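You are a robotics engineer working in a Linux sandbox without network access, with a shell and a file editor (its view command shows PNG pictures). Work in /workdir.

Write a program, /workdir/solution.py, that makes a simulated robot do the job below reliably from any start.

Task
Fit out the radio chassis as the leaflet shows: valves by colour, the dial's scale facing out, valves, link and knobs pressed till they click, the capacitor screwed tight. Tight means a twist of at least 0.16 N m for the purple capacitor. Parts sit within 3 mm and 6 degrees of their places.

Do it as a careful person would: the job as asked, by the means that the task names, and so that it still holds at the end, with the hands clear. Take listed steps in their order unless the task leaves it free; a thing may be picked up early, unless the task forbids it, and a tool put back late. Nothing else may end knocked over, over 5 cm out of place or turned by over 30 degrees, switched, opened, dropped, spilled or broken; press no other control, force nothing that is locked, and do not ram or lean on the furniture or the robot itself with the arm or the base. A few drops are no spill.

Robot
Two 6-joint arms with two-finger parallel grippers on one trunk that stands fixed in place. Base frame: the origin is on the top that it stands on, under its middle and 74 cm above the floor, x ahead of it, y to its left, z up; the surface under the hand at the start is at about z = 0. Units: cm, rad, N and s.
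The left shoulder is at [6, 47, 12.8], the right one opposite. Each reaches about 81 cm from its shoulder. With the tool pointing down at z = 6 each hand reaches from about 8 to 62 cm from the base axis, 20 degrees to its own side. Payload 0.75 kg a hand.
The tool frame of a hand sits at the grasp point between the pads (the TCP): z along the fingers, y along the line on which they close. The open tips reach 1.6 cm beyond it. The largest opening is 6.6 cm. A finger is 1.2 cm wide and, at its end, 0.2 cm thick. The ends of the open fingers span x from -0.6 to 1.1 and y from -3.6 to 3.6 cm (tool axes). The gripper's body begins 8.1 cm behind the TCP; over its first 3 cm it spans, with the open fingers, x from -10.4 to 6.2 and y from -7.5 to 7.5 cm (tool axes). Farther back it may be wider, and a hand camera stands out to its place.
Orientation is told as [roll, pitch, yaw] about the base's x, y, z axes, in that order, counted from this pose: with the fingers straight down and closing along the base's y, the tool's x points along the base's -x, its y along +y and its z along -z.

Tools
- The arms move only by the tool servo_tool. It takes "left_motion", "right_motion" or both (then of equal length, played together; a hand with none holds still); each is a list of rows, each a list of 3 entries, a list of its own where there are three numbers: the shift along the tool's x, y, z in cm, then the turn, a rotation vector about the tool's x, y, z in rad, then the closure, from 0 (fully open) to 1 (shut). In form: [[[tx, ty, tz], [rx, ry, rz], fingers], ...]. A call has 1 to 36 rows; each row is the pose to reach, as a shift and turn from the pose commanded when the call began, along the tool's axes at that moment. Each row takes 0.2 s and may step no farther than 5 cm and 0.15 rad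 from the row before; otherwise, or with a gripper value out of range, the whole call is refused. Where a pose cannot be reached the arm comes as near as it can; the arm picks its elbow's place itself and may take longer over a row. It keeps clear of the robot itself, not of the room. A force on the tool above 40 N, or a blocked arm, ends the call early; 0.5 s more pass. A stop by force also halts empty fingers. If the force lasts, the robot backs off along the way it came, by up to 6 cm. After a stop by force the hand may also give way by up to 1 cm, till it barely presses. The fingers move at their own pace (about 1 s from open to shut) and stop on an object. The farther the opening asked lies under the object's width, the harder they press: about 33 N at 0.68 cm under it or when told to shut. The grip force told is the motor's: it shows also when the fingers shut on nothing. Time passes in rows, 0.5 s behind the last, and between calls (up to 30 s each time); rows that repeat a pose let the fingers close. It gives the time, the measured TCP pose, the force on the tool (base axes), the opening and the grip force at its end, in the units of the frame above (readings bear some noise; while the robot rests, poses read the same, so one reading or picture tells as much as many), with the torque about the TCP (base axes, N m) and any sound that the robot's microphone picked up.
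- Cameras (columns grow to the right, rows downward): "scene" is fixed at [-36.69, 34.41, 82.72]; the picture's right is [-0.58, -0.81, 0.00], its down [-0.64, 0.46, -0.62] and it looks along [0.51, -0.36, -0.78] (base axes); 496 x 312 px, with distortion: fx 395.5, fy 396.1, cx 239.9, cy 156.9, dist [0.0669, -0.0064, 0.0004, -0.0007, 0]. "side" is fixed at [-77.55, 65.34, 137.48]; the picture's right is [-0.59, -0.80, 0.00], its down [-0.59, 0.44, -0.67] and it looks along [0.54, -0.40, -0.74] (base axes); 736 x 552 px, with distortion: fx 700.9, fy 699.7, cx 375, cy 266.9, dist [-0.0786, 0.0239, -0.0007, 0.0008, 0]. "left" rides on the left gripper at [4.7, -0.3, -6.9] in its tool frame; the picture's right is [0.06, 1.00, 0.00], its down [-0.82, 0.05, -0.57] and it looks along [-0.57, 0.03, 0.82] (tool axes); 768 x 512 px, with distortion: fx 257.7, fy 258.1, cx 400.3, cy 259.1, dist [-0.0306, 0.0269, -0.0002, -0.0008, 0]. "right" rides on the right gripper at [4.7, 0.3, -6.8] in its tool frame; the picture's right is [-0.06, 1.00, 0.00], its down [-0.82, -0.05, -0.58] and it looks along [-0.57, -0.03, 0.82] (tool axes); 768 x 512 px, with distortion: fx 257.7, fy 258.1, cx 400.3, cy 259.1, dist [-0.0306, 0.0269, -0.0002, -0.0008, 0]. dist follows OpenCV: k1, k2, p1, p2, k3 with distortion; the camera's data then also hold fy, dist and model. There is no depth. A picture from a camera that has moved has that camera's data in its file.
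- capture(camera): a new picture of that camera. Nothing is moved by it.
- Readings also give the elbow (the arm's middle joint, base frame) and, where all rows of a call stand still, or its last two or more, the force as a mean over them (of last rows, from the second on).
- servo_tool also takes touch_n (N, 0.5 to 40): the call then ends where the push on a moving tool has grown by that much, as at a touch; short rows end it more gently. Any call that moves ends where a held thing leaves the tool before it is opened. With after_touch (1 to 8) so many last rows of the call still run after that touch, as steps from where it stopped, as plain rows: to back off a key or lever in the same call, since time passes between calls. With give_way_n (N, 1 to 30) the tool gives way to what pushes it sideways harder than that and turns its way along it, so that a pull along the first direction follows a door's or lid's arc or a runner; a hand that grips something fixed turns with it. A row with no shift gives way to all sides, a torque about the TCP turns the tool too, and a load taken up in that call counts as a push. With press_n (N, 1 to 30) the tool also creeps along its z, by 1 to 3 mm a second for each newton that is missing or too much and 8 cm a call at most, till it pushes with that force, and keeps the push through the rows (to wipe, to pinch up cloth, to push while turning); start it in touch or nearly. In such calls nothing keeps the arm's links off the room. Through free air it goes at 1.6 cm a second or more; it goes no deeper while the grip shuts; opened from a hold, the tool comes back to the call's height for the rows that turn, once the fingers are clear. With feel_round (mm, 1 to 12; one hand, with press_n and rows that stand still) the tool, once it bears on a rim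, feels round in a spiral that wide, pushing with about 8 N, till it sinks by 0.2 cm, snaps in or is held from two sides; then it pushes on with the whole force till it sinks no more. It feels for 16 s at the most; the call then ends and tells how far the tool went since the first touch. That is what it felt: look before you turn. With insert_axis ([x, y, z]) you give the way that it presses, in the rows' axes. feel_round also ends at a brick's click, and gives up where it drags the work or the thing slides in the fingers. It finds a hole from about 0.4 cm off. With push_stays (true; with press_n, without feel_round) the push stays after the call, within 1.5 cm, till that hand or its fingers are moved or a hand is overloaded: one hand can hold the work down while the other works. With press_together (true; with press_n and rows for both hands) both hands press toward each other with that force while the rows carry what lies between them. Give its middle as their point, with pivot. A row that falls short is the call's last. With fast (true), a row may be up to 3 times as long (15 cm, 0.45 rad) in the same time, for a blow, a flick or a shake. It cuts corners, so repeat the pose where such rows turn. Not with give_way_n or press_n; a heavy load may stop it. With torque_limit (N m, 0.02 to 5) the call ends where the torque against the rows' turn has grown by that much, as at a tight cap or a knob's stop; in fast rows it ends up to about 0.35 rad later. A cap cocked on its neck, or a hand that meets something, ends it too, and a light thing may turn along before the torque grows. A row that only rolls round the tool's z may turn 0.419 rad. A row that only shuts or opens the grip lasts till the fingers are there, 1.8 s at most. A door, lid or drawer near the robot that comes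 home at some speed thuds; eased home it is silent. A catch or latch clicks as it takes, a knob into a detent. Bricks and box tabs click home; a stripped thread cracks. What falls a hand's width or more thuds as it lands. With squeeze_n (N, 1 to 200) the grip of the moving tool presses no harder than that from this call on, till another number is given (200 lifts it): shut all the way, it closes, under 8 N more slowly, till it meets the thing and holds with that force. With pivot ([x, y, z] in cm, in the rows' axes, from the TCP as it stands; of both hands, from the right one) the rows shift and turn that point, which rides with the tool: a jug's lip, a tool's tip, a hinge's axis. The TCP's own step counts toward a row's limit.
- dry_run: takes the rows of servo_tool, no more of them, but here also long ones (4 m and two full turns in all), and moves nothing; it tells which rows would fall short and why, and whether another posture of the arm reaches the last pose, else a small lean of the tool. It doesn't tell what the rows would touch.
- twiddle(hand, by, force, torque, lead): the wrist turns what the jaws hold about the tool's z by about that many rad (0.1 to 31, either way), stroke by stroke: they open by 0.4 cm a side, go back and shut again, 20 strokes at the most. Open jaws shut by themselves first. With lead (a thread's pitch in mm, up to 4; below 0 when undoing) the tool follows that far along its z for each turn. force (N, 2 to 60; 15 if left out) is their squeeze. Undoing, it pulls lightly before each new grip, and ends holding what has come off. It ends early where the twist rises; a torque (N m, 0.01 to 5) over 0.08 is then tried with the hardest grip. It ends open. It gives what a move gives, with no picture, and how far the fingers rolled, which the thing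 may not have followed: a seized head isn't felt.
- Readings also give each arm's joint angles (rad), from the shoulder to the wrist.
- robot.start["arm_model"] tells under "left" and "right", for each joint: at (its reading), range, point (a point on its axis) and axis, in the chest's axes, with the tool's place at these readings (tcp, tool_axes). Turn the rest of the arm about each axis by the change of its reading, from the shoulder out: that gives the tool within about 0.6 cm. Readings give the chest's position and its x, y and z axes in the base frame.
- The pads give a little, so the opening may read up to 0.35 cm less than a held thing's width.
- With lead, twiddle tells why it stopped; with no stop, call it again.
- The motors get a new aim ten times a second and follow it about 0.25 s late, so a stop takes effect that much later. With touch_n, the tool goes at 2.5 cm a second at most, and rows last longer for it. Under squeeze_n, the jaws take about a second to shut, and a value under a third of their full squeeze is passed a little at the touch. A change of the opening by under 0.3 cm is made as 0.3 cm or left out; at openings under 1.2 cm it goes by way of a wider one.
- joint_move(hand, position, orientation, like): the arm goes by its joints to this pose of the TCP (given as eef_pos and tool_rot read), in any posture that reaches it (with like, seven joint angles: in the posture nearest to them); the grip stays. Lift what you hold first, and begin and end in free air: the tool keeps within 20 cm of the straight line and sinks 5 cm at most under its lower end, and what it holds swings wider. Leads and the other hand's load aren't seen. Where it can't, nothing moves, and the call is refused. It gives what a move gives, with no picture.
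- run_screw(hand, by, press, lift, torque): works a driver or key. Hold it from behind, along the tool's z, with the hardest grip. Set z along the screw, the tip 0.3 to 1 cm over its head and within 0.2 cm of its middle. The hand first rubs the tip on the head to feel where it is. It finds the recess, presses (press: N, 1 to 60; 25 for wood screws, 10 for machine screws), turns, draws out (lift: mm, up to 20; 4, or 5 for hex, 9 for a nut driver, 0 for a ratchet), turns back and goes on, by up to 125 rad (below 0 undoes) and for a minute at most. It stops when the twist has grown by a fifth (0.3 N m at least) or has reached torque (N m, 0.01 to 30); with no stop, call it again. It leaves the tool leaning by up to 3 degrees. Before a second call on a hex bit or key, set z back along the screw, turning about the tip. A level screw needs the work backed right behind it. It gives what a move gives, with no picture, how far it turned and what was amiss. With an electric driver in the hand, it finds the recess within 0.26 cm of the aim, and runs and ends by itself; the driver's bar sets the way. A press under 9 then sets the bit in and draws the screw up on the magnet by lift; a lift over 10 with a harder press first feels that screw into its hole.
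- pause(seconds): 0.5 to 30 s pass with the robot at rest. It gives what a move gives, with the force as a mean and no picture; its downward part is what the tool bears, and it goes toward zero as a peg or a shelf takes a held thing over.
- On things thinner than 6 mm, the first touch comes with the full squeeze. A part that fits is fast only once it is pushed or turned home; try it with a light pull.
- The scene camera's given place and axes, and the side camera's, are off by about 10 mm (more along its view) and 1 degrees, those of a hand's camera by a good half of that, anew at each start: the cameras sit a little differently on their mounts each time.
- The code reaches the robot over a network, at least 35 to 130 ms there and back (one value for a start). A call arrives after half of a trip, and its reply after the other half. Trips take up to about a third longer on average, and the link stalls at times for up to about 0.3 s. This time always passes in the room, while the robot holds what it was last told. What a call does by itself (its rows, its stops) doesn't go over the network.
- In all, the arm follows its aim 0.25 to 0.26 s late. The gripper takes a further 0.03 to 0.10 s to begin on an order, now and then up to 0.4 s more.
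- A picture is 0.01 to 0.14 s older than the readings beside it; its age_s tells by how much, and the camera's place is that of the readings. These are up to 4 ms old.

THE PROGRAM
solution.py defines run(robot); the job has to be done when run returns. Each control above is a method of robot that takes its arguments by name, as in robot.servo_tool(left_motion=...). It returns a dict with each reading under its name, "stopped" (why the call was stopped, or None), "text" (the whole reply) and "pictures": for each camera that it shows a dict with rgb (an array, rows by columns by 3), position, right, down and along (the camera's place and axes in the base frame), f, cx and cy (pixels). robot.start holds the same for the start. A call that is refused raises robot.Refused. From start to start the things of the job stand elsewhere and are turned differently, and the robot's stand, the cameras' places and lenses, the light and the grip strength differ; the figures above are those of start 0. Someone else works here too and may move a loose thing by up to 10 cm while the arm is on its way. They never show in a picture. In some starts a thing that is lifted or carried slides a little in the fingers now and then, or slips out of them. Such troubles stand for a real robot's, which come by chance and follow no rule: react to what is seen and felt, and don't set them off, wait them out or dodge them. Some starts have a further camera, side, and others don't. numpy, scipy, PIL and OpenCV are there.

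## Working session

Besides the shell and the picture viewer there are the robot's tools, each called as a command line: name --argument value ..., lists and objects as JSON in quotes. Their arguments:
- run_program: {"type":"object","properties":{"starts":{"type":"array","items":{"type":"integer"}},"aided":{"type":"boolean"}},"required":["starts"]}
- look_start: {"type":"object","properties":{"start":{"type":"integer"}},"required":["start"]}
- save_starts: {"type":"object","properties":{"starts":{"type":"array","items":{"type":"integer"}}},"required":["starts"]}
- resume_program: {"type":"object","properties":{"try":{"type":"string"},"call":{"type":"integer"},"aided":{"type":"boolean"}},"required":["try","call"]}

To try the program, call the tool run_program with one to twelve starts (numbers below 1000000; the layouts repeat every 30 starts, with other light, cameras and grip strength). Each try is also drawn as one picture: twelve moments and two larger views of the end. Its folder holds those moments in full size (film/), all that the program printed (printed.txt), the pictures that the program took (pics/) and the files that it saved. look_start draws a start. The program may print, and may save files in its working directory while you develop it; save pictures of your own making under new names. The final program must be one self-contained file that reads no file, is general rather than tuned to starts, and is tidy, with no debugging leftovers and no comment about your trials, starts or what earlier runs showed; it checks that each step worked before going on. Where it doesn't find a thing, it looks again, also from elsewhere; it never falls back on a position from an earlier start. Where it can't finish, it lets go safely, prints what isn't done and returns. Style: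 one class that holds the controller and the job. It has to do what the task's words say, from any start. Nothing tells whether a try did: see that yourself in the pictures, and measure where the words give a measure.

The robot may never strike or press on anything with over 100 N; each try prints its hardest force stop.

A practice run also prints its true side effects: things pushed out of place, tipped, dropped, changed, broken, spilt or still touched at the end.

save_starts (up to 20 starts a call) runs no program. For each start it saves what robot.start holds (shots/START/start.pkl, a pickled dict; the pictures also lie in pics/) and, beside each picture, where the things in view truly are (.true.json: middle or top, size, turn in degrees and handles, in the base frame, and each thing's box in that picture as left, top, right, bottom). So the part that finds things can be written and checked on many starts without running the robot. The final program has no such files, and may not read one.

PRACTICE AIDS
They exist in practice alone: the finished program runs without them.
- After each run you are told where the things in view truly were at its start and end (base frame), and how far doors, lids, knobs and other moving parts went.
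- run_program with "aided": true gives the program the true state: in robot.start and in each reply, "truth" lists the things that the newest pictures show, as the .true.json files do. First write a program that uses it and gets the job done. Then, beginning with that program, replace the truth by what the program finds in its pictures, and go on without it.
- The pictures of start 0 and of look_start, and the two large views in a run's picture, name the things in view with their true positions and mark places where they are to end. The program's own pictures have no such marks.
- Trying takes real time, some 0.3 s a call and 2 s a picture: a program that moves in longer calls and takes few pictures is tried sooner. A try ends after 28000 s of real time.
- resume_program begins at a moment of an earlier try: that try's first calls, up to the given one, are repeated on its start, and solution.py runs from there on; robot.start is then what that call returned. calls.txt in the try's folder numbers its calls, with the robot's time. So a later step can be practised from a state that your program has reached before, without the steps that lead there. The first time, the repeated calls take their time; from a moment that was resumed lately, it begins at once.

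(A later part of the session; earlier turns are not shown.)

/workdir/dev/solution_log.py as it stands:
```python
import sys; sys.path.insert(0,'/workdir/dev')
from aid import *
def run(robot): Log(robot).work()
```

```bash
cd /workdir; cp dev/solution_log.py solution.py; cat dev/rec.py
```

```text
"""recording wrapper for development"""
import pickle, cv2, time, numpy as np
class Rec:
    def __init__(s,robot):
        s.r=robot; s.Refused=robot.Refused; s.start=robot.start; s.n=0; s.rec('start',{},robot.start)
    def rec(s,name,kw,rep):
        e={k:v for k,v in rep.items() if k!='pictures'}
        e['pictures']={c:{**p,'rgb':cv2.imencode('.png',p['rgb'][...,::-1])[1]} for c,p in (rep.get('pictures') or {}).items()}
        e['call']=name; e['kw']=kw; e['n']=s.n
        with open('log.pkl','ab') as f: pickle.dump(e,f)
    def note(s,**kw):
        with open('log.pkl','ab') as f: pickle.dump(dict(call='note',n=s.n,pictures={},**kw),f)
    def __getattr__(s,name):
        def f(**kw):
            rep=getattr(s.r,name)(**kw); s.n+=1; s.rec(name,kw,rep); return rep
        return f
def say(*a):
    np.set_printoptions(suppress=True,precision=2,linewidth=200)
    with open('say.txt','a') as f: print(*a,file=f)
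```

run_program --starts '[127,113]' --aided true

```text
start 127: the program ran to its end; ended at 954 s after 663 calls; force stops 0; side effects: none; picture: runs/027_start127/film.png
truly, at the start (base frame, cm): copper valve shield middle [11.1, 20.7, 3.3], turned -104.0 degrees; square coil can middle [33.0, -14.4, 2.9], turned -88.0 degrees; square coil can middle [26.2, -33.2, 2.9], turned -122.0 degrees; tuning dial plate middle [17.7, -28.3, 3.4], turned -99.0 degrees; red radio valve middle [18.2, 30.8, 4.8], turned -87.0 degrees; yellow radio valve middle [24.1, 37.3, 5.4], turned -87.0 degrees; green radio valve middle [17.9, 36.9, 4.5], turned -87.0 degrees; blue radio valve middle [24.7, 24.9, 5.2], turned -87.0 degrees; white radio valve middle [24.4, 31.1, 5.8], turned -87.0 degrees; voltage link middle [18.5, 24.6, 2.5], turned -87.0 degrees; purple capacitor middle [36.8, -28.2, 3.0], turned -86.0 degrees; radio knob middle [-1.0, -14.9, 1.0], turned -61.0 degrees; radio knob middle [5.2, -20.4, 1.0], turned -117.0 degrees; radio knob middle [9.7, -32.7, 1.0], turned -104.0 degrees; radio leaflet middle [46.7, 6.5, 13.3], turned -88.0 degrees; radio chassis middle [19.0, 0.0, 4.6], turned -90.0 degrees
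truly, at the end (base frame, cm): copper valve shield middle [19.4, 0.0, 7.7], turned -104.0 degrees; square coil can middle [25.8, 6.6, 7.1], turned 0.0 degrees; square coil can middle [25.7, 13.0, 7.1], turned -90.0 degrees; tuning dial plate middle [12.3, 7.9, 7.0], turned -90.0 degrees; red radio valve middle [19.4, 12.4, 8.4], turned -162.0 degrees; yellow radio valve middle [19.4, 6.2, 9.1], turned -88.0 degrees; green radio valve middle [19.4, 0.0, 8.2], turned -102.0 degrees; blue radio valve middle [19.4, -6.2, 8.8], turned -117.0 degrees; white radio valve middle [19.4, -12.3, 9.5], turned -102.0 degrees; voltage link middle [25.8, -5.4, 6.1], turned 153.0 degrees; purple capacitor middle [25.8, 0.4, 7.4], turned -55.0 degrees; radio knob middle [12.8, -13.4, 5.7], turned -121.0 degrees; radio knob middle [12.8, -3.0, 5.7], turned -146.0 degrees; radio knob middle [12.8, -8.2, 5.7], turned 46.0 degrees; valve block middle [21.3, 30.9, 1.0], turned -87.0 degrees; dial block middle [17.8, -28.3, 1.0], turned -99.0 degrees
The chassis is fitted out.

start 113: the program ran to its end; ended at 1332 s after 1070 calls; force stops 0; side effects: none; picture: runs/027_start113/film.png
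truly, at the start (base frame, cm): copper valve shield middle [3.0, 30.9, 3.3], turned -107.0 degrees; square coil can middle [27.8, -11.3, 2.9], turned -82.0 degrees; square coil can middle [29.8, -20.3, 2.9], turned -112.0 degrees; tuning dial plate middle [20.4, -17.5, 3.4], turned -84.0 degrees; red radio valve middle [19.3, 41.4, 4.8], turned -103.0 degrees; yellow radio valve middle [26.7, 46.0, 5.4], turned -103.0 degrees; green radio valve middle [20.7, 47.4, 4.5], turned -103.0 degrees; blue radio valve middle [24.0, 33.9, 5.2], turned -103.0 degrees; white radio valve middle [25.3, 40.0, 5.8], turned -103.0 degrees; voltage link middle [17.9, 35.3, 2.5], turned -103.0 degrees; purple capacitor middle [15.6, -30.3, 3.0], turned -81.0 degrees; radio knob middle [11.4, -10.4, 1.0], turned -108.0 degrees; radio knob middle [2.1, -19.2, 1.0], turned -73.0 degrees; radio knob middle [21.7, -32.2, 1.0], turned -118.0 degrees; valve block middle [22.3, 40.7, 1.0], turned -103.0 degrees; radio leaflet middle [47.1, 9.5, 13.3], turned -96.0 degrees
truly, at the end (base frame, cm): copper valve shield middle [3.0, 30.9, 3.3], turned -107.0 degrees; square coil can middle [25.7, 16.7, 7.1], turned -90.0 degrees; square coil can middle [25.7, 23.1, 7.1], turned 0.0 degrees; tuning dial plate middle [20.4, -17.5, 3.4], turned -84.0 degrees; red radio valve middle [18.6, 41.3, 4.8], turned -106.0 degrees; yellow radio valve middle [19.4, 16.2, 9.0], turned 105.0 degrees; green radio valve middle [20.6, 47.4, 3.5], turned -61.0 degrees; blue radio valve middle [22.9, 33.6, 5.2], turned -105.0 degrees; white radio valve middle [24.6, 39.6, 5.8], turned -105.0 degrees; voltage link middle [25.8, 4.6, 6.1], turned 15.0 degrees; purple capacitor middle [25.8, 10.4, 7.4], turned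 -49.0 degrees; radio knob middle [11.4, -10.4, 1.0], turned -108.0 degrees; radio knob middle [2.1, -19.2, 1.0], turned -73.0 degrees; radio knob middle [21.7, -32.2, 1.0], turned -118.0 degrees; valve block middle [21.6, 40.4, 1.0], turned -106.0 degrees; dial block middle [20.4, -17.5, 1.0], turned -84.0 degrees
/workdir/dev/aid.py:92: RuntimeWarning: invalid value encountered in arccos
  if lying(pose) or t['tilt']>45: return f"true-est mid {np.array(t['centre'])-(19,s.y0,0)-apply(pose,KINDS[name].height/2*UP)} top {np.degrees(np.arctan2(pose[1,2],pose[0,2])):.0f} est tilt {np.degrees(np.arccos(pose[2,2])):.0f} true yaw {t['yaw']} tilt {t['tilt']}"
Stopped: no green is in sight. Not fitted: green, red, white, blue, shield, dial, knob, knob, knob.
```

```bash
cd /workdir; cp /tmp/solution_026.py solution.py; ls runs | tail -4; grep -n "STEP\|PLAN\|TROUBLE\|seat\|HEARD\|HOME\|STOP\|END\|slot" runs/027_start127/say.txt | cut -c1-200
```

```text
026_start123
026_start127
027_start113
027_start127
16:STEP 0 can call 42
17:PLAN can relay right lean -0.00 yaw 59/90 cost 2.7 from [  7.15 -33.32   0.  ] call 45 t 121 cpu 1.8/39
27:   seat True [ 0.09 -0.    0.07] force [-0.8, -1.5, 5.2]
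28:PLAN can left lean 0.15 yaw -90/-90 cost 1.1 from [-3.3 -3.1  4.2] call 74 t 161 cpu 0.3/41
38:   seat True [ 0.04 -0.    0.11] force [0.8, -2.5, 6.6]
40:   HOME can True 0.46 [0. 0. 0.] true-est [0. 0. 0.] dyaw 0.0 tilt 0
41:STEP 1 can call 102
42:PLAN can relay right lean -0.00 yaw 1/90 cost 2.7 from [ 14.04 -14.32   0.  ] call 106 t 203 cpu 1.1/43
52:   seat True [-0.01 -0.07  0.12] force [-0.6, -3.9, 8.6]
53:PLAN can left lean 0.15 yaw -90/-90 cost 1.1 from [-3.3 -3.1  4.2] call 137 t 247 cpu 0.4/44
63:   seat True [-0.04  0.    0.02] force [2.4, -5.0, 4.0]
65:   HOME can True 0.51 [0. 0. 0.] true-est [0. 0. 0.] dyaw 0.0 tilt 0
66:STEP 2 capacitor call 168
67:PLAN capacitor right lean -0.00 yaw 30/60 cost 0.6 from [ 17.8  -28.37   0.  ] call 171 t 290 cpu 0.2/45
77:   seat True [-0.01 -0.02  0.06] force [-0.8, -2.4, 2.9]
78:   STOP 231 stopped in row 18 (right hand): the torque grew by the amount asked; the commanded pose is now the measured one
81:   HOME capacitor True 0.47 [0. 0. 0.] true-est [0. 0. 0.] tilt 0
82:STEP 3 link call 251
83:PLAN link left lean 0.28 yaw 45/-75 cost 3.9 from [-0.57 24.52  0.9 ] call 254 t 434 cpu 0.4/47
93:   HEARD 279 snap
96:   seat True [-0.    0.02 -0.06] force [-1.0, 2.3, 10.3]
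98:   HOME link True 0.27 [0. 0. 0.] true-est [0. 0. 0.] tilt 0
99:STEP 4 yellow call 283
100:PLAN yellow left lean 0.15 yaw -45/-45 cost 1.0 from [ 4.95 37.27  0.9 ] call 285 t 472 cpu 0.8/49
114:   HEARD 319 snap
117:   seat True [ 0.06 -0.09 -0.04] force [1.2, -2.5, 7.9]
119:   HOME yellow True 0.27 [0. 0. 0.] true-est [ 0.1 -0.1 -0.1] tilt 2
120:STEP 5 green call 323
121:PLAN green left lean -0.00 yaw -75/-90 cost 0.3 from [-1.29 36.92  0.9 ] call 325 t 516 cpu 0.6/51
132:   HEARD 353 snap
135:   seat True [ 0.03  0.18 -0.05] force [0.7, -3.1, 12.5]
137:   HOME green True 0.35 [0. 0. 0.] true-est [-0.   0.1 -0.1] tilt 2
138:STEP 6 red call 357
139:PLAN red left lean -0.00 yaw -15/-90 cost 0.2 from [-0.99 30.72  0.9 ] call 359 t 555 cpu 0.6/52
151:   HEARD 382 snap
154:   seat True [0.03 0.06 0.01] force [0.8, -1.7, 13.0]
156:   HOME red True 0.42 [0. 0. 0.] true-est [-0.  0.  0.] tilt 0
157:STEP 7 white call 386
158:PLAN white left lean 0.46 yaw -45/-60 cost 3.4 from [ 5.44 31.16  0.9 ] call 388 t 591 cpu 0.4/54
170:   HEARD 411 snap
173:   seat True [ 0.11  0.03 -0.4 ] force [0.7, -3.3, 10.6]
175:   HOME white True 0.29 [0. 0. 0.] true-est [-0.1  0.2 -0.1] tilt 3
176:STEP 8 blue call 415
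177:PLAN blue left lean 0.28 yaw -45/-75 cost 1.0 from [ 5.54 24.85  0.9 ] call 417 t 628 cpu 0.5/55
189:   HEARD 446 snap
192:   seat True [ 0.01  0.05 -0.09] force [-0.2, 0.4, 11.1]
194:   HOME blue True 0.42 [0. 0. 0.] true-est [-0.  0.  0.] tilt 0
195:STEP 9 shield call 450
196:PLAN shield left lean -0.00 yaw -75/-120 cost 1.1 from [-8.1  20.69  0.  ] call 452 t 668 cpu 0.6/57
198:TROUBLE 455 Trouble('the shield is not where it was') gap 5.2 off pick [0.1  0.08 5.17] joints [ 1.36 -0.21  2.22  0.06  1.13  0.1 ] lead [ 0.25  0.84  0.87  0.27 -0.35  0.3 ] force [-0.1, -0.8, 2
202:PLAN shield left lean -0.00 yaw -120/-120 cost 1.1 from [-11.51  27.95   0.  ] call 467 t 690 cpu 0.6/85
212:   seat True [-0.06  0.04  0.02] force [1.6, -4.8, 13.3]
214:   HOME shield True 0.32 [0. 0. 0.] true-est [-0.  0.  0.] tilt 0
215:STEP 10 dial call 499
216:PLAN dial right lean 0.20 yaw 81/90 cost 0.8 from [ -1.31 -28.34   0.6 ] call 502 t 769 cpu 0.2/87
252:      slot True [-0.1  -0.12  0.11] [0.6, 3.1, 10.9]
254:   HOME dial True 0.38 [0. 0. 0.] true-est [-0.02 -0.1   0.  ] dyaw 0.0 tilt 0
255:STEP 11 knob call 549
256:PLAN knob right lean -0.00 yaw 90/60 cost 2.4 from [-13.94 -20.37   0.  ] call 570 t 838 cpu 2.8/94
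266:   HEARD 593 snap
269:   seat True [-0.06  0.06  0.2 ] force [1.0, 3.0, 8.4]
271:   HOME knob True 0.56 [0. 0. 0.] true-est [0. 0. 0.] tilt 0
272:STEP 12 knob call 597
273:PLAN knob right lean -0.30 yaw 75/-135 cost 3.1 from [ -9.46 -32.74   0.  ] call 599 t 872 cpu 1.5/97
285:   HEARD 627 snap
288:   seat True [-0.01 -0.03 -0.02] force [-0.2, -2.4, 12.1]
290:   HOME knob True 0.46 [0. 0. 0.] true-est [0. 0. 0.] tilt 0
291:STEP 13 knob call 631
292:PLAN knob right lean 0.20 yaw 105/45 cost 2.4 from [-20.11 -14.82   0.  ] call 633 t 914 cpu 0.8/99
304:   HEARD 658 snap
307:   seat True [-0.03  0.01  0.  ] force [-0.8, -0.3, 11.6]
309:   HOME knob True 0.63 [0. 0. 0.] true-est [0. 0. 0.] tilt 0
310:END t 954.2 calls 663 cpu 99.47897395 fitted 14
```

```bash
cd /workdir; awk '/STEP 3/{f=1} f' runs/027_start113/say.txt | cut -c1-250 | head -150
```

```text
STEP 3 link call 289
PLAN link left lean -0.00 yaw -15/-90 cost 4.9 from [-1.14 25.31  0.9 ] call 296 t 511 cpu 0.6/68
   look 299 1.2 0.50 shift [0.12 0.01 0.  ] true-est [-0.08 -0.02 -0.  ] tilt 0
   look 302 0.45 0.50 shift [ 0.02 -0.07  0.02] true-est [-0.09  0.05 -0.02] tilt 0
   held 306 free 0.44 shift [ 0.09 -0.03  0.1 ] lean [ 0. -0. -0.] true-est [-0.07  0.05  0.  ] tilt 0 gap 2.34
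   refer True shift [ 0.13 -0.11  0.01] rot [-0.23  0.4  -0.08]
   held 308 over 0.21 shift [-0.01 -0.91 -1.23] lean [  0.  -18.4   0.1] true-est [-0.17  1.05  1.3 ] tilt 1 gap 2.34
   refer True shift [ 0.01 -0.    0.03] rot [-0.11  0.01  0.05]
   held 313 over 0.27 shift [-0.04  1.58  1.91] lean [0.1 4.4 0.2] true-est [-0.1  -1.57 -0.8 ] tilt 18 gap 2.34
   refer True shift [-0.03  0.06  0.01] rot [-0.02 -0.31  0.03]
   held 318 over 0.04 shift [0. 0. 0.] lean [0.1 4.4 0.2] true-est [-0.12 -1.01 -0.05] tilt 4 gap 2.34
   refer True shift [-0.01 -0.02  0.01] rot [-0.08 -0.06  0.02]
   held 323 over 0.07 shift [0. 0. 0.] lean [0.1 4.4 0.2] true-est [-0.17 -0.91 -0.1 ] tilt 4 gap 2.34
      sink False to 5.05 off [-0.08  0.  ] z 5.59
   seat False [-0.08  0.    1.09] force [0.0, 1.8, 13.4]
   refer True shift [-0.02  0.01  0.01] rot [-0.04 -0.   -0.03]
   held 327 over 0.03 shift [0. 0. 0.] lean [0.1 4.4 0.2] true-est [-0.13 -0.9  -0.01] tilt 4 gap 2.34
   refer True shift [ 0.    0.01 -0.  ] rot [-0.08 -0.05  0.06]
   held 330 over 0.22 shift [-0.01  0.15 -1.64] lean [0.1 4.4 0.2] true-est [-0.11 -1.16  1.61] tilt 3 gap 2.34
   refer True shift [-0.   -0.04 -0.01] rot [ 0.08  0.09 -0.1 ]
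   held 332 over 0.03 shift [0. 0. 0.] lean [0.1 4.4 0.2] true-est [-0.11 -1.13  1.59] tilt 3 gap 2.34
      sink True to 5.05 off [-0.12  0.02] z 5.01
      press 8 [-0.3   0.39 -0.44] [0.3, -0.9, 1.8]
      press 13 [-0.32  0.36 -0.57] [-1.6, 2.3, 20.0]
      press 4 [-0.28  0.25 -0.57] [-1.9, 2.6, 13.0]
   seat False [-0.28  0.25 -0.57] force [-1.9, 2.6, 13.0]
   refer True shift [ 0.    0.   -0.01] rot [ 0.12  0.11 -0.01]
   held 340 over 0.04 shift [0. 0. 0.] lean [0.1 4.4 0.2] true-est [-0.04 -1.12  1.62] tilt 1 gap 2.34
   refer True shift [ 0.04 -0.   -0.01] rot [-0.07 -0.08  0.  ]
   held 345 over 0.20 shift [0.   1.55 0.78] lean [ 0.2 27.3  0.3] true-est [-0.17 -2.62  0.88] tilt 0 gap 2.34
   refer True shift [-0.02  0.03 -0.09] rot [-0.03  0.05 -0.17]
   held 350 over 0.08 shift [0. 0. 0.] lean [ 0.2 27.3  0.3] true-est [-0.09 -1.43  1.45] tilt 23 gap 2.34
      sink True to 5.05 off [-0.07 -0.04] z 5.05
      press 8 [-0.35  0.46 -0.44] [0.1, -0.4, 1.1]
      press 13 [-0.68  0.45 -1.41] [-1.6, -0.1, 10.9]
      press 4 [-0.62  0.14 -1.56] [-2.4, 2.6, 7.5]
   seat False [-0.62  0.14 -1.56] force [-2.4, 2.6, 7.5]
   refer True shift [ 0.02 -0.03  0.01] rot [0.12 0.02 0.01]
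   held 361 over -0.04 shift [0. 0. 0.] lean [ 0.2 27.3  0.3] true-est [-0.19 -1.39  1.52] tilt 16 gap 2.34
   refer True shift [-0.    0.02 -0.02] rot [-0.04 -0.03 -0.02]
   held 366 over -0.07 shift [0. 0. 0.] lean [ 0.2 27.3  0.3] true-est [-0.16 -1.36  1.52] tilt 17 gap 2.34
      sink True to 5.05 off [-0.11  0.05] z 5.01
      press 8 [-0.45  0.6  -0.62] [0.0, -0.1, 1.2]
      press 13 [-0.47  0.44 -0.76] [-1.7, 5.5, 19.8]
      press 4 [-0.43  0.28 -0.78] [-1.4, 4.8, 12.9]
   seat False [-0.43  0.28 -0.78] force [-1.4, 4.8, 12.9]
   refer True shift [-0.03 -0.01 -0.02] rot [-0.04  0.02 -0.  ]
   held 373 over 0.01 shift [0. 0. 0.] lean [ 0.2 27.3  0.3] true-est [-0.13 -1.29  1.73] tilt 9 gap 2.34
   refer True shift [ 0.02 -0.    0.  ] rot [ 0.02 -0.07 -0.05]
   held 376 over 0.21 shift [ 0.06 -0.2   0.59] lean [ 0.1 27.3  0.3] true-est [-0.21 -1.14  1.14] tilt 9 gap 2.34
   refer True shift [ 0.    0.02 -0.  ] rot [-0.03  0.06  0.04]
   held 378 over 0.16 shift [0. 0. 0.] lean [ 0.1 27.3  0.3] true-est [-0.22 -1.14  1.16] tilt 9 gap 2.34
      sink True to 5.05 off [ 0.06 -0.04] z 5.13
      press 8 [-0.12  0.3  -0.21] [0.7, -2.9, 6.8]
      press 13 [-0.1   0.23 -0.24] [-0.9, 2.4, 23.0]
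      press 17 [-0.12  0.21 -0.24] [-1.8, 3.8, 25.2]
      press 21 [-0.11  0.16 -0.26] [-1.3, 2.0, 29.3]
      press 25 [-0.1   0.14 -0.28] [-2.7, 4.4, 29.8]
      press 29 [-0.09  0.11 -0.31] [-1.3, 0.3, 31.3]
      press 4 [-0.11  0.1  -0.31] [-3.1, 4.5, 11.3]
   seat False [-0.11  0.1  -0.31] force [-3.1, 4.5, 11.3]
   refer True shift [ 0.01 -0.03 -0.02] rot [ 0.03 -0.   -0.05]
   held 389 over 0.01 shift [0. 0. 0.] lean [ 0.1 27.3  0.3] true-est [-0.21 -1.09  1.35] tilt 4 gap 2.34
   refer True shift [0.03 0.01 0.06] rot [ 0.05 -0.04 -0.09]
   held 394 over 0.07 shift [0. 0. 0.] lean [ 0.1 27.3  0.3] true-est [-0.24 -1.09  1.31] tilt 5 gap 2.34
      sink True to 5.05 off [-0.05  0.11] z 5.01
      press 8 [-0.16  0.37 -0.27] [-0.1, -0.5, 6.8]
      press 13 [-0.15  0.3  -0.3 ] [-1.1, 3.6, 23.1]
      press 17 [-0.15  0.23 -0.33] [-0.5, 4.3, 27.7]
      press 4 [-0.15  0.2  -0.32] [-2.0, 5.0, 12.9]
   seat False [-0.15  0.2  -0.32] force [-2.0, 5.0, 12.9]
   refer True shift [0.01 0.   0.03] rot [-0.04 -0.06  0.04]
   held 404 over 0.03 shift [0. 0. 0.] lean [ 0.1 27.3  0.3] true-est [-0.3  -1.08  1.37] tilt 0 gap 2.34
   refer True shift [ 0.02 -0.03  0.03] rot [-0.13  0.13  0.12]
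   held 409 over -0.02 shift [0. 0. 0.] lean [ 0.1 27.6  0.4] true-est [-0.29 -1.12  1.36] tilt 0 gap 2.34
      sink True to 5.05 off [ 0.14 -0.3 ] z 5.12
      press 8 [-0.09  0.2  -0.26] [0.4, -0.4, 5.6]
      press 13 [-0.04  0.07 -0.29] [-2.3, 3.8, 21.6]
      press 17 [-0.04  0.06 -0.29] [-2.9, 4.9, 27.6]
      press 21 [-0.03  0.05 -0.29] [-3.0, 5.2, 28.8]
      press 25 [-0.03  0.03 -0.3 ] [-1.6, 3.1, 32.7]
      press 29 [-0.03  0.02 -0.32] [-2.0, 4.1, 35.6]
      press 4 [-0.04  0.   -0.33] [-3.5, 5.0, 11.5]
   seat False [-0.04  0.   -0.33] force [-3.5, 5.0, 11.5]
TROUBLE 423 Trouble('the link does not go in') gap 2.34 off pick [  7.34 -31.94   6.46] joints [ 1.05  0.22  1.76  0.33  0.8  -0.66] lead [ 0.09 -1.32 -0.78  0.07  0.35 -0.3 ] force [1.0, -1.7, -3.9]
   held 425 free -0.05 shift [0. 0. 0.] lean [ 0.1 27.3  0.3] true-est [ 1.03 -0.25  1.14] tilt 2 gap 2.34
LOOK link 0 Trouble('the link does not go in')
PLAN link left lean -0.00 yaw -150/75 cost 2.6 from [-1.1  25.3   1.46] call 433 t 646 cpu 0.6/73
   look 437 1.2 0.25 shift [ 0.1   0.52 -0.03] true-est mid [-1.   -0.21  0.07] top -73 est tilt 0 true yaw -101.0 tilt 89
   look 439 1.2 0.23 shift [-0.04  0.1   0.03] true-est mid [-0.96 -0.3   0.04] top -73 est tilt 0 true yaw -101.0 tilt 89
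   look 445 0.45 0.20 shift [-0.02 -0.26  0.07] true-est mid [-0.94 -0.05 -0.03] top -73 est tilt 0 true yaw -101.0 tilt 89
TROUBLE 447 Trouble('the link is not where it was') gap 0.66 off pick [ 0.01  0.   -0.09] joints [ 0.76 -0.44  2.65  0.02  0.97 -1.83] lead [ 0.2   0.08  0.84  0.02 -0.07  0.12] force [0.6, -0.3, 4.2]
LOOK link 1 Trouble('the link is not where it was')
   found link [-2.97 24.76  0.9 ] true-est mid [0.47 0.14 0.6 ] top -57 est tilt 0 true yaw -62.0 tilt 90
STOCK missing [] ['leaflet', 'dial block', 'valve block'] cpu 0.4
PLAN link left lean -0.00 yaw -75/75 cost 2.3 from [-2.97 24.76  0.9 ] call 465 t 689 cpu 0.7/75
   look 468 1.2 0.31 shift [-0.28 -0.03 -0.05] true-est mid [0.75 0.17 0.65] top -147 est tilt 0 true yaw -62.0 tilt 90
   look 473 0.45 0.16 shift [ 0.01 -0.14  0.03] true-est [ 0.54  0.31 -0.18] tilt 34
TROUBLE 474 Trouble('the link is not where it was') gap 2.9 off pick [ 0.1  -0.03 -0.02] joints [ 0.88 -0.44  2.67  0.02  0.94 -0.39] lead [-0.13 -0.49 -0.46 -0.03  0.29 -0.66] force [0.0, 0.5, 0.4]
LOOK link 2 Trouble('the link is not where it was')
   found link [-2.74 24.98  0.9 ] true-est [0.04 0.02 0.  ] tilt 0
STOCK missing [] ['leaflet', 'dial block', 'valve block'] cpu 0.4
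PLAN link left lean -0.00 yaw -30/75 cost 2.3 from [-2.74 24.98  0.9 ] call 487 t 720 cpu 0.6/77
   look 490 1.2 0.45 shift [0.04 0.02 0.07] true-est [ 0.   -0.   -0.07] tilt 0
   look 493 0.45 0.44 shift [ 0.02 -0.02 -0.03] true-est [-0.02  0.02 -0.04] tilt 0
   held 497 free 0.41 shift [ 0.01 -0.07  0.06] lean [ 0.  0. -0.] true-est [ 0.02  0.05 -0.09] tilt 0 gap 2.34
   refer True shift [-0.1  -0.09  0.03] rot [ 0.13 -0.12 -0.16]
   held 499 over 0.13 shift [0. 0. 0.] lean [ 0.  0. -0.] true-est [ 0.04  0.26 -0.02] tilt 0 gap 2.34
   refer True shift [-0.02 -0.01 -0.  ] rot [ 0.09 -0.16 -0.04]
   held 504 over 0.16 shift [0. 0. 0.] lean [ 0.  0. -0.] true-est [0.05 0.19 0.07] tilt 0 gap 2.34
      sink True to 5.05 off [ 0.01 -0.09] z 5.31
      press 8 [-0.   -0.11  0.78] [-0.2, 0.6, 12.0]
      press 13 [ 0.01 -0.11  0.78] [1.8, -4.0, 17.6]
      press 4 [ 0.01 -0.11  0.78] [-0.6, -0.1, 6.2]
   seat False [ 0.01 -0.11  0.78] force [-0.6, -0.1, 6.2]
   refer True shift [-0.01  0.01  0.  ] rot [ 0.03 -0.04  0.03]
   held 513 over 0.12 shift [0. 0. 0.] lean [ 0.  0. -0.] true-est [-0.01  0.2   0.02] tilt 0 gap 2.34
   refer True shift [ 0.01 -0.   -0.01] rot [0.03 0.02 0.  ]
   held 518 over 0.13 shift [0. 0. 0.] lean [ 0.  0. -0.] true-est [0.01 0.17 0.1 ] tilt 0 gap 2.34
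      sink True to 5.05 off [-0.01 -0.08] z 5.27
      press 8 [-0.01 -0.08  0.26] [2.9, -5.8, 5.4]
      press 13 [-0.02 -0.09  0.  ] [2.2, -5.2, 14.8]
   HEARD 525 snap
      press 17 [-0.01 -0.15 -0.09] [2.3, -4.8, 23.9]
      press 4 [-0.01 -0.16 -0.09] [1.6, -5.6, 12.9]
   seat True [-0.01 -0.16 -0.09] force [1.6, -5.6, 12.9]
   refer True shift [ 0.   -0.02  0.02] rot [ 0.   -0.   -0.02]
   HOME link True 0.33 [0. 0. 0.] true-est [0. 0. 0.] tilt 0
STEP 4 yellow call 529
PLAN yellow left lean -0.00 yaw 120/-30 cost 0.9 from [ 7.63 36.16  0.9 ] call 531 t 768 cpu 0.9/79
   look 534 1.2 0.36 shift [-0.18 -0.32  0.06] true-est [-0.25 -0.24 -0.06] tilt 0
   look 536 0.45 0.45 shift [-0.01  0.03 -0.03] true-est [-0.23 -0.27 -0.03] tilt 0
   held 540 free 0.37 shift [0.11 0.02 0.04] lean [0.3 0.1 0. ] true-est [-0.21 -0.21 -0.02] tilt 0 gap 2.83
   refer True shift [ 0.05 -0.02 -0.05] rot [-0.03 -0.04 -0.11]
   held 543 over 0.44 shift [-0.17  0.18 -0.05] lean [-0.5  0.4  0. ] true-est [-0.07 -0.05 -0.08] tilt 1 gap 2.83
   refer True shift [-0.01  0.01 -0.03] rot [-0.1  -0.14 -0.02]
   held 548 over 0.43 shift [-0.01  0.02  0.03] lean [-0.7  0.5  0. ] true-est [-0.01 -0.01  0.  ] tilt 0 gap 2.8
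      sink True to 5.05 off [ 0.06 -0.05] z 5.22
      press 8 [ 0.07 -0.04  0.49] [0.6, -2.2, 7.0]
      press 13 [ 0.05 -0.03  0.37] [-0.2, -2.9, 14.9]
      press 17 [ 0.05 -0.03  0.29] [1.5, -3.2, 19.0]
   HEARD 554 snap
      press 21 [ 0.03  0.   -0.09] [1.8, -3.1, 20.5]
      press 4 [ 0.02  0.   -0.09] [-0.2, -1.5, 12.8]
   seat True [ 0.02  0.   -0.09] force [-0.2, -1.5, 12.8]
   refer True shift [ 0.12 -0.03  0.01] rot [ 0.06  0.44 -0.04]
   HOME yellow True 0.21 [0. 0. 0.] true-est [-0.  -0.  -0.1] tilt 1
STEP 5 green call 558
PLAN green left lean -0.15 yaw 15/-120 cost 1.6 from [ 1.6  37.53  0.9 ] call 582 t 809 cpu 1.5/81
   look 585 1.2 0.47 shift [-0.26 -0.15 -0.07] true-est [-0.04 -0.08  0.07] tilt 0
```

View /workdir/runs/027_start113/film.png

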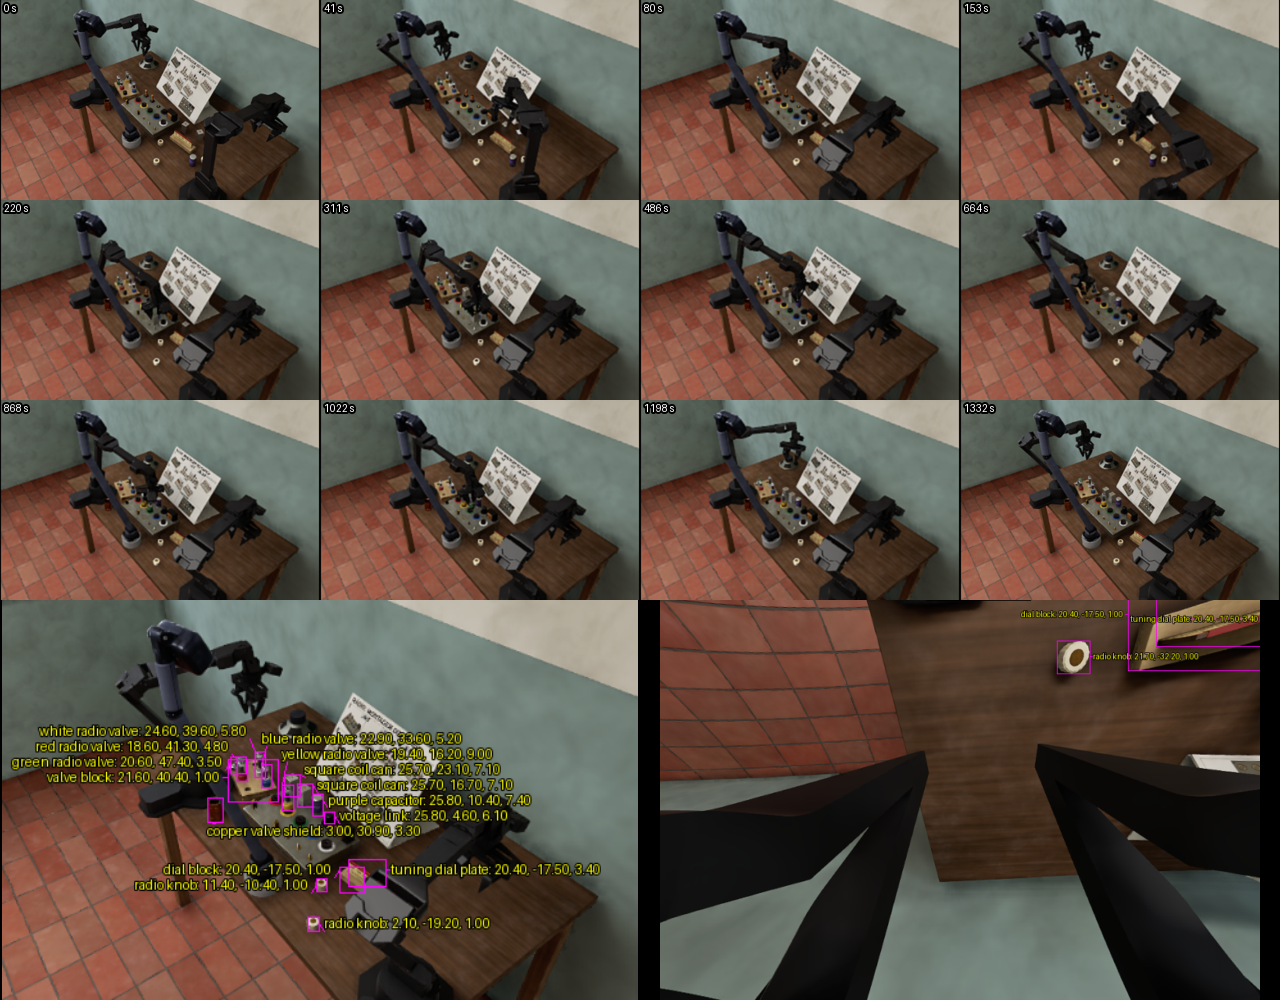

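```bash
cd /workdir; awk '/STEP 5/{f=1} f' runs/027_start113/say.txt | grep -v "refer True\|press" | cut -c1-230 | head -120; head -16 runs/027_start113/say.txt | cut -c1-200
```

```text
STEP 5 green call 558
PLAN green left lean -0.15 yaw 15/-120 cost 1.6 from [ 1.6  37.53  0.9 ] call 582 t 809 cpu 1.5/81
   look 585 1.2 0.47 shift [-0.26 -0.15 -0.07] true-est [-0.04 -0.08  0.07] tilt 0
   look 588 0.45 0.47 shift [ 0.06 -0.01  0.05] true-est [-0.11 -0.07  0.02] tilt 0
   held 592 free 0.47 shift [-0.02 -0.01  0.06] lean [0.  0.4 0. ] true-est [-0.01 -0.13 -0.05] tilt 0 gap 2.62
   held 595 over 0.35 shift [-0.13  0.01 -1.96] lean [0.1 0.5 0. ] true-est [0.1  0.16 0.31] tilt 1 gap 2.59
   held 600 over 0.24 shift [ 0.05 -0.03  0.  ] lean [-0.   0.4 -0. ] true-est [-0.02  0.13 -1.01] tilt 3 gap 2.55
      sink False to 5.05 off [-0.02 -0.12] z 5.81
   seat False [-0.02 -0.12  1.31] force [-0.9, -0.5, 20.0]
   held 605 over 0.23 shift [0.02 0.08 0.05] lean [-0.1  0.9 -0. ] true-est [-0.05  0.08 -1.  ] tilt 2 gap 2.55
   held 610 over 0.29 shift [ 0.09  0.19 -0.22] lean [-0.2  1.  -0. ] true-est [-0.12 -0.08 -0.8 ] tilt 2 gap 2.55
   held 615 over 0.25 shift [0.05 0.06 0.01] lean [-0.3  1.3 -0. ] true-est [-0.12 -0.05 -0.75] tilt 2 gap 2.55
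      sink False to 5.05 off [-0.08 -0.12] z 5.72
   seat False [-0.08 -0.12  1.22] force [-0.6, 0.1, 16.1]
   held 622 over 0.27 shift [0.07 0.14 0.1 ] lean [-0.4  2.6 -0.1] true-est [-0.07 -0.1  -0.92] tilt 2 gap 2.55
   held 627 over 0.19 shift [-0.13 -0.1  -0.04] lean [-0.4  1.6 -0. ] true-est [-0.06  0.12 -0.9 ] tilt 1 gap 2.55
   held 632 over 0.20 shift [0. 0. 0.] lean [-0.4  1.6 -0. ] true-est [-0.09  0.07 -0.87] tilt 1 gap 2.55
      sink False to 5.05 off [-0.06 -0.22] z 5.76
   seat False [-0.06 -0.22  1.26] force [-2.8, 2.1, 14.9]
   held 637 over 0.23 shift [-0.06 -0.02  0.05] lean [-0.1  1.7 -0. ] true-est [-0.08  0.17 -0.91] tilt 1 gap 2.55
   held 642 over 0.26 shift [-0.02  0.02 -0.02] lean [-0.   1.7 -0. ] true-est [-0.07  0.07 -0.99] tilt 2 gap 2.55
      sink False to 5.05 off [-0.12 -0.38] z 6.47
   seat False [-0.12 -0.38  1.97] force [-0.9, -1.6, 22.5]
   held 649 over 0.26 shift [-0.05  0.14  0.  ] lean [0.1 2.1 0. ] true-est [ 0.08  0.18 -1.05] tilt 4 gap 2.55
   held 654 over 0.19 shift [-0.07  0.09  0.  ] lean [0.3 2.6 0. ] true-est [ 0.09 -0.03 -0.97] tilt 3 gap 2.55
   held 659 over 0.31 shift [0.14 0.21 0.07] lean [0.2 3.5 0. ] true-est [-0.06 -0.23 -0.95] tilt 3 gap 2.59
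   held 661 over 0.27 shift [0.05 0.08 0.08] lean [0.3 4.7 0.1] true-est [-0.03 -0.21 -1.12] tilt 3 gap 2.59
      sink False to 5.05 off [-0.29 -0.49] z 5.92
   seat False [-0.29 -0.49  1.42] force [-2.9, -0.5, 18.0]
   held 668 over 0.21 shift [0.01 0.04 0.03] lean [0.5 4.8 0.1] true-est [ 0.18  0.26 -1.25] tilt 8 gap 2.59
   held 673 over 0.28 shift [ 0.02 -0.02  0.02] lean [0.5 4.9 0.1] true-est [-0.1  -0.17 -1.18] tilt 2 gap 2.55
      sink False to 5.05 off [ 0.04 -0.04] z 6.12
   seat False [ 0.04 -0.04  1.62] force [-2.0, 1.2, 11.5]
   held 676 over 0.23 shift [-0.05  0.02 -0.03] lean [0.5 4.7 0.1] true-est [-0.04 -0.2  -1.11] tilt 2 gap 2.55
   held 681 over 0.12 shift [0. 0. 0.] lean [0.5 4.7 0.1] true-est [ 0.13  0.01 -1.21] tilt 4 gap 2.55
   held 686 over 0.26 shift [ 0.25  0.32 -0.09] lean [0.1 6.  0.1] true-est [-0.15 -0.41 -1.11] tilt 3 gap 2.55
   held 689 over 0.12 shift [ 0.37  0.53 -0.3 ] lean [-0.1  7.   0.1] true-est [-0.61 -0.55 -1.1 ] tilt 6 gap 2.55
      sink False to 5.05 off [-0.72 -0.97] z 7.55
   seat False [-0.72 -0.97  3.05] force [1.2, -6.4, 0.0]
TROUBLE 695 Trouble('the green does not go in') gap 2.55 off pick [ -3.58 -40.83   8.54] joints [ 1.3   0.22  1.58 -0.02  1.39 -0.74] lead [ 0.07  1.24  0.87 -0.04 -0.35  0.28] force [0.1, -1.2, 1.9]
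   held 698 free 0.07 shift [0. 0. 0.] lean [0.1 6.7 0. ] true-est [ 0.42  0.42 -1.14] tilt 8 gap 2.55
   STOP 700 stopped in row 7 (left hand): the force on the tool changed by as much as was asked; the commanded pose now lies on the row's line, as far along as th
LOOK green 0 Trouble('the green does not go in')
PLAN green left lean -0.00 yaw 44/-75 cost 0.5 from [ 2.13 37.51  1.85] call 704 t 929 cpu 0.7/86
   look 707 1.2 0.14 shift [-2.02 -0.6   0.03] true-est [ 1.1   0.29 -1.48] tilt 17
TROUBLE 707 Trouble('the green is not where it was') gap 4.38 off pick [0.09 0.04 6.36] joints [-0.05 -0.63  2.45  0.01  1.36  0.77] lead [-0.25 -0.53  0.87  0.35 -0.35 -0.3 ] force [2.9, -1.1, 1.6]
LOOK green 1 Trouble('the green is not where it was')
   found green [ 1.68 36.92  0.9 ] true-est [-0.48  0.28 -0.5 ] tilt 17
STOCK missing [] ['leaflet', 'dial block', 'valve block'] cpu 0.2
PLAN green left lean -0.28 yaw 30/-90 cost 2.9 from [ 1.68 36.92  0.9 ] call 761 t 950 cpu 2.1/89
   look 764 1.2 0.39 shift [-1.16  0.06 -0.13] true-est [ 0.67  0.22 -0.37] tilt 17
   look 766 1.2 0.28 shift [ 0.03  0.03 -0.08] true-est [ 0.65  0.2  -0.29] tilt 17
   look 768 0.45 0.23 shift [ 0.06 -0.05  0.14] true-est [ 0.58  0.25 -0.43] tilt 17
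   held 774 free 0.15 shift [0. 0. 0.] lean [0. 0. 0.] true-est [ 0.63  0.34 -0.42] tilt 17 gap 2.59
   held 777 over 0.29 shift [0.01 1.38 0.35] lean [-0.1 17.9 -0.1] true-est [-0.18 -2.16 -0.82] tilt 17 gap 2.59
   held 782 over 0.03 shift [0. 0. 0.] lean [-0.1 17.9 -0.1] true-est [-0.12 -0.93 -0.31] tilt 35 gap 2.59
      sink True to 5.05 off [ 0.02 -0.02] z 5.12
   seat False [-0.03  0.26  0.02] force [-1.1, 2.0, 10.6]
   held 796 over 0.06 shift [0. 0. 0.] lean [-0.1 17.9 -0.1] true-est [-0.18 -0.98 -0.24] tilt 35 gap 2.59
   held 801 over 0.02 shift [0. 0. 0.] lean [-0.1 17.9 -0.1] true-est [-0.15 -1.02 -0.27] tilt 36 gap 2.59
      sink True to 5.05 off [ 0.01 -0.  ] z 5.09
   seat False [ 0.29  0.8  -0.52] force [-1.4, 6.8, 11.7]
   held 813 over 0.03 shift [0. 0. 0.] lean [-0.1 17.9 -0.1] true-est mid [-0.19 -0.94  0.6 ] top -88 est tilt 1 true yaw 150.0 tilt 50 gap 2.55
   held 818 over 0.03 shift [0. 0. 0.] lean [-0.1 17.9 -0.1] true-est mid [-0.12 -0.97  0.66] top 69 est tilt 0 true yaw 150.0 tilt 52 gap 2.55
   held 823 over 0.03 shift [0. 0. 0.] lean [-0.1 17.9 -0.1] true-est mid [-0.23 -0.91  0.59] top -11 est tilt 0 true yaw 150.0 tilt 51 gap 2.55
      sink True to 5.05 off [ 0.   -0.03] z 5.09
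   seat False [-0.11  0.19 -0.74] force [-0.1, 0.4, 3.9]
   held 830 over 0.21 shift [ 0.01 -1.56 -0.18] lean [ 0.  -5.5 -0. ] true-est mid [-0.2  -0.88  1.16] top 89 est tilt 23 true yaw 150.0 tilt 51 gap 2.55
   held 833 over 0.28 shift [-0.05  0.86 -0.26] lean [0.5 3.6 0.1] true-est [-0.16 -2.02  0.43] tilt 28 gap 2.55
   held 838 over 0.15 shift [0. 0. 0.] lean [0.5 3.6 0.1] true-est [-0.22 -1.35  0.68] tilt 37 gap 2.55
      sink True to 5.05 off [ 0.09 -0.05] z 5.16
   seat False [-0.11  0.2  -0.91] force [-0.2, 1.0, 14.0]
   held 846 over 0.15 shift [0. 0. 0.] lean [0.5 3.6 0.1] true-est [-0.19 -1.35  0.72] tilt 37 gap 2.55
   held 851 over 0.21 shift [0.07 0.05 0.08] lean [0.2 3.6 0.1] true-est [-0.33 -1.34  0.66] tilt 37 gap 2.55
   held 856 over 0.35 shift [ 0.06 -0.31  0.73] lean [-0.1 -1.  -0. ] true-est [-0.31 -1.   -0.11] tilt 37 gap 2.55
   held 860 over 0.28 shift [ 0.02 -0.01 -0.03] lean [-0.2 -1.1 -0.1] true-est [-0.33 -1.37 -0.18] tilt 32 gap 2.55
      sink True to 5.05 off [-0.06  0.15] z 4.96
   seat False [-0.78 -0.19 -1.12] force [-3.0, -2.8, 10.7]
   held 867 over 0.20 shift [0.02 0.11 0.02] lean [-0.3 -0.4 -0.1] true-est [-0.28 -1.46 -0.18] tilt 33 gap 2.55
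   held 870 over 0.28 shift [ 0.02  0.76 -0.97] lean [-0.2  9.  -0.1] true-est [-0.31 -2.23  0.73] tilt 34 gap 2.55
   held 872 over 0.25 shift [ 0.04  1.27 -0.37] lean [-0.3 22.7 -0.1] true-est [-0.39 -2.57  1.6 ] tilt 44 gap 2.55
   held 876 over 0.23 shift [-0.    2.    0.74] lean [-0.3 41.1 -0.1] true-est mid [-0.35 -2.02  1.84] top -90 est tilt 18 true yaw 154.0 tilt 57 gap 2.55
      sink True to 5.05 off [-0.01  0.04] z 4.98
   seat False [-0.05  0.53 -2.46] force [0.3, -0.1, 2.4]
   held 887 over 0.10 shift [0. 0. 0.] lean [-0.4 41.6 -0.1] true-est mid [-0.37 -1.24  2.39] top -105 est tilt nan true yaw 164.0 tilt 74 gap 2.55
   refer False shift [ 0.07 -0.33 -0.03] rot [-0.  0. -0.]
   held 892 over 0.06 shift [0. 0. 0.] lean [-0.7 42.9  0.1] true-est mid [-0.41 -0.9   2.46] top -177 est tilt nan true yaw 164.0 tilt 75 gap 2.55
   refer False shift [ 0.29 -1.2  -0.1 ] rot [-0.  0. -0.]
   held 897 over 0.04 shift [0. 0. 0.] lean [-1.9 46.7  0.8] true-est mid [-0.63  0.13  2.58] top 133 est tilt nan true yaw 165.0 tilt 75 gap 2.55
   refer False shift [ 1.8  -6.12 -0.43] rot [-0.  0.  0.]
   held 902 over -0.09 shift [0. 0. 0.] lean [-8.1 57.7  4.3] true-est mid [-1.62  3.54  3.  ] top 127 est tilt nan true yaw 165.0 tilt 76 gap 2.55
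TROUBLE 904 Trouble('the way is out of reach') gap 2.55 off pick [-23.06   9.06  11.93] joints [ 0.39 -1.32  2.59  0.39  1.72 -1.06] lead [ 0.25  0.73 -0.87 -0.35 -0.35  0.3 ] force [1.7, -0.7, 1.6]
   held 906 free 0.04 shift [0. 0. 0.] lean [-0.2 41.  -0.1] true-est mid [1.34 0.5  2.28] top 34 est tilt nan true yaw -76.0 tilt 75 gap 2.55
LOOK green 2 Trouble('the way is out of reach')
PLAN green left lean -0.42 yaw 30/-90 cost 3.9 from [ 0.63 36.88  1.69] call 940 t 1109 cpu 1.8/96
   look 943 1.2 0.14 shift [-0.41 -0.09 -0.03] true-est mid [ 1.39  0.59 -1.86] top 95 est tilt nan true yaw -61.0 tilt 92
TROUBLE 943 Trouble('the green is not where it was') gap 4.44 off pick [0.05 0.04 6.25] joints [-0.21 -0.38  2.36  0.15  1.58  0.32] lead [-0.03  0.59  0.87  0.02 -0.35  0.03] force [0.5, 0.4, 2.4]
LOOK green 3 Trouble('the green is not where it was')
STOCK missing ['green'] ['leaflet', 'dial block', 'valve block'] cpu 0.2
STOCK missing ['green'] ['leaflet', 'dial block', 'valve block'] cpu 0.0
LOOK green 4 Trouble('no green is in sight')
STOCK missing ['green'] ['leaflet', 'dial block', 'valve block'] cpu 0.0
STOCK missing ['green'] ['leaflet', 'dial block', 'valve block'] cpu 0.2
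LOOK green 5 Trouble('no green is in sight')
STOCK missing ['green'] ['leaflet', 'dial block', 'valve block'] cpu 0.0
STOCK missing ['green'] ['leaflet', 'dial block', 'valve block'] cpu 0.2
LOOK green 6 Trouble('no green is in sight')
STOCK missing ['green'] ['leaflet', 'dial block', 'valve block'] cpu 0.0
STOCK missing ['green'] ['leaflet', 'dial block', 'valve block'] cpu 0.2
LOOK green 7 Trouble('no green is in sight')
STOCK missing ['green'] ['leaflet', 'dial block', 'valve block'] cpu 0.0
STOCK missing ['green'] ['leaflet', 'dial block', 'valve block'] cpu 0.2
LOOK green 8 Trouble('no green is in sight')
STOCK missing ['green'] ['leaflet', 'dial block', 'valve block'] cpu 0.0
STOCK missing ['green'] ['leaflet', 'dial block', 'valve block'] cpu 0.2
LOOK green 9 Trouble('no green is in sight')
STOCK missing ['green'] ['leaflet', 'dial block', 'valve block'] cpu 0.0
STOCK missing ['green'] ['leaflet', 'dial block', 'valve block'] cpu 0.2
END t 1332.0 calls 1070 cpu 103.691029579 fitted 5
   found dial [  1.42 -27.44   0.6 ] true-est [-0.02373118 -0.06188351  0.        ] dyaw -0.5 tilt 0
   found can [ 10.8  -30.36   0.  ] true-est [0.   0.06 0.  ] dyaw -2.0 tilt 0
   found can [  8.67 -21.3    0.  ] true-est [ 0.13 -0.    0.  ] dyaw -2.4 tilt 0
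   found capacitor [ -3.46 -40.23   0.  ] true-est [ 0.06 -0.07  0.  ] tilt 0
   found knob [  2.52 -42.42   0.  ] true-est [0.18 0.22 0.  ] tilt 0
   found knob [-17.  -29.1   0. ] true-est [ 0.1 -0.1  0. ] tilt 0
   found knob [ -7.75 -20.41   0.  ] true-est [0.15 0.01 0.  ] tilt 0
   found shield [-16.09  20.86   0.  ] true-est [0.09 0.04 0.  ] tilt 0
   found link [-1.14 25.31  0.9 ] true-est [ 0.04 -0.01  0.  ] tilt 0
   found red [ 0.26 31.41  0.9 ] true-est [ 0.04 -0.01  0.  ] tilt 0
   found yellow [ 7.63 36.16  0.9 ] true-est [ 0.07 -0.16  0.  ] tilt 0
   found green [ 1.6  37.53  0.9 ] true-est [ 0.1  -0.13  0.  ] tilt 0
   found blue [ 4.87 23.9   0.9 ] true-est [ 0.13 -0.    0.  ] tilt 0
   found white [ 6.33 30.04  0.9 ] true-est [-0.03 -0.04  0.  ] tilt 0
STOCK missing [] ['leaflet', 'dial block', 'valve block'] cpu 28.4
STEP 0 can call 46
```

```bash
cd /workdir; ls runs/*/data.pkl | wc -l; ls runs/*/data.pkl | sed 's/.*runs\/\([0-9]*\)_.*/\1/' | sort | uniq -c; du -sh runs; df -h /workdir | tail -1; cat dev/dset.py | head -60; ls -t dev/*.py | head -12
```

```text
70
      2 014
     10 015
     10 016
     10 018
      1 019
     10 020
      1 021
      6 022
      8 024
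     10 025
      2 027
11G	runs
/dev/vda        252G   13G   69G  16% /
from dat import *
D=[]
for run in sorted(r.split('/')[-1] for g in ('015','016','017','018') for r in glob.glob(f'/workdir/runs/{g}*')):
    try:
        for d in raw(run):
            if d.get('name')=='dial': d['run']=run; D.append(d)
    except FileNotFoundError: pass
pickle.dump(D,open('/tmp/dial.pkl','wb')); import collections; print(collections.Counter((d['run'],) for d in D)); print(collections.Counter(d['tag'] for d in D))
print([t for t in D[5]['truth'] if name_of(t)=='dial'])
dev/radio.py
dev/lf.py
dev/aid.py
dev/ly2.py
dev/le6.py
dev/le5.py
dev/knock.py
dev/lu.py
dev/le4.py
dev/le3.py
dev/lk.py
dev/le2.py
```

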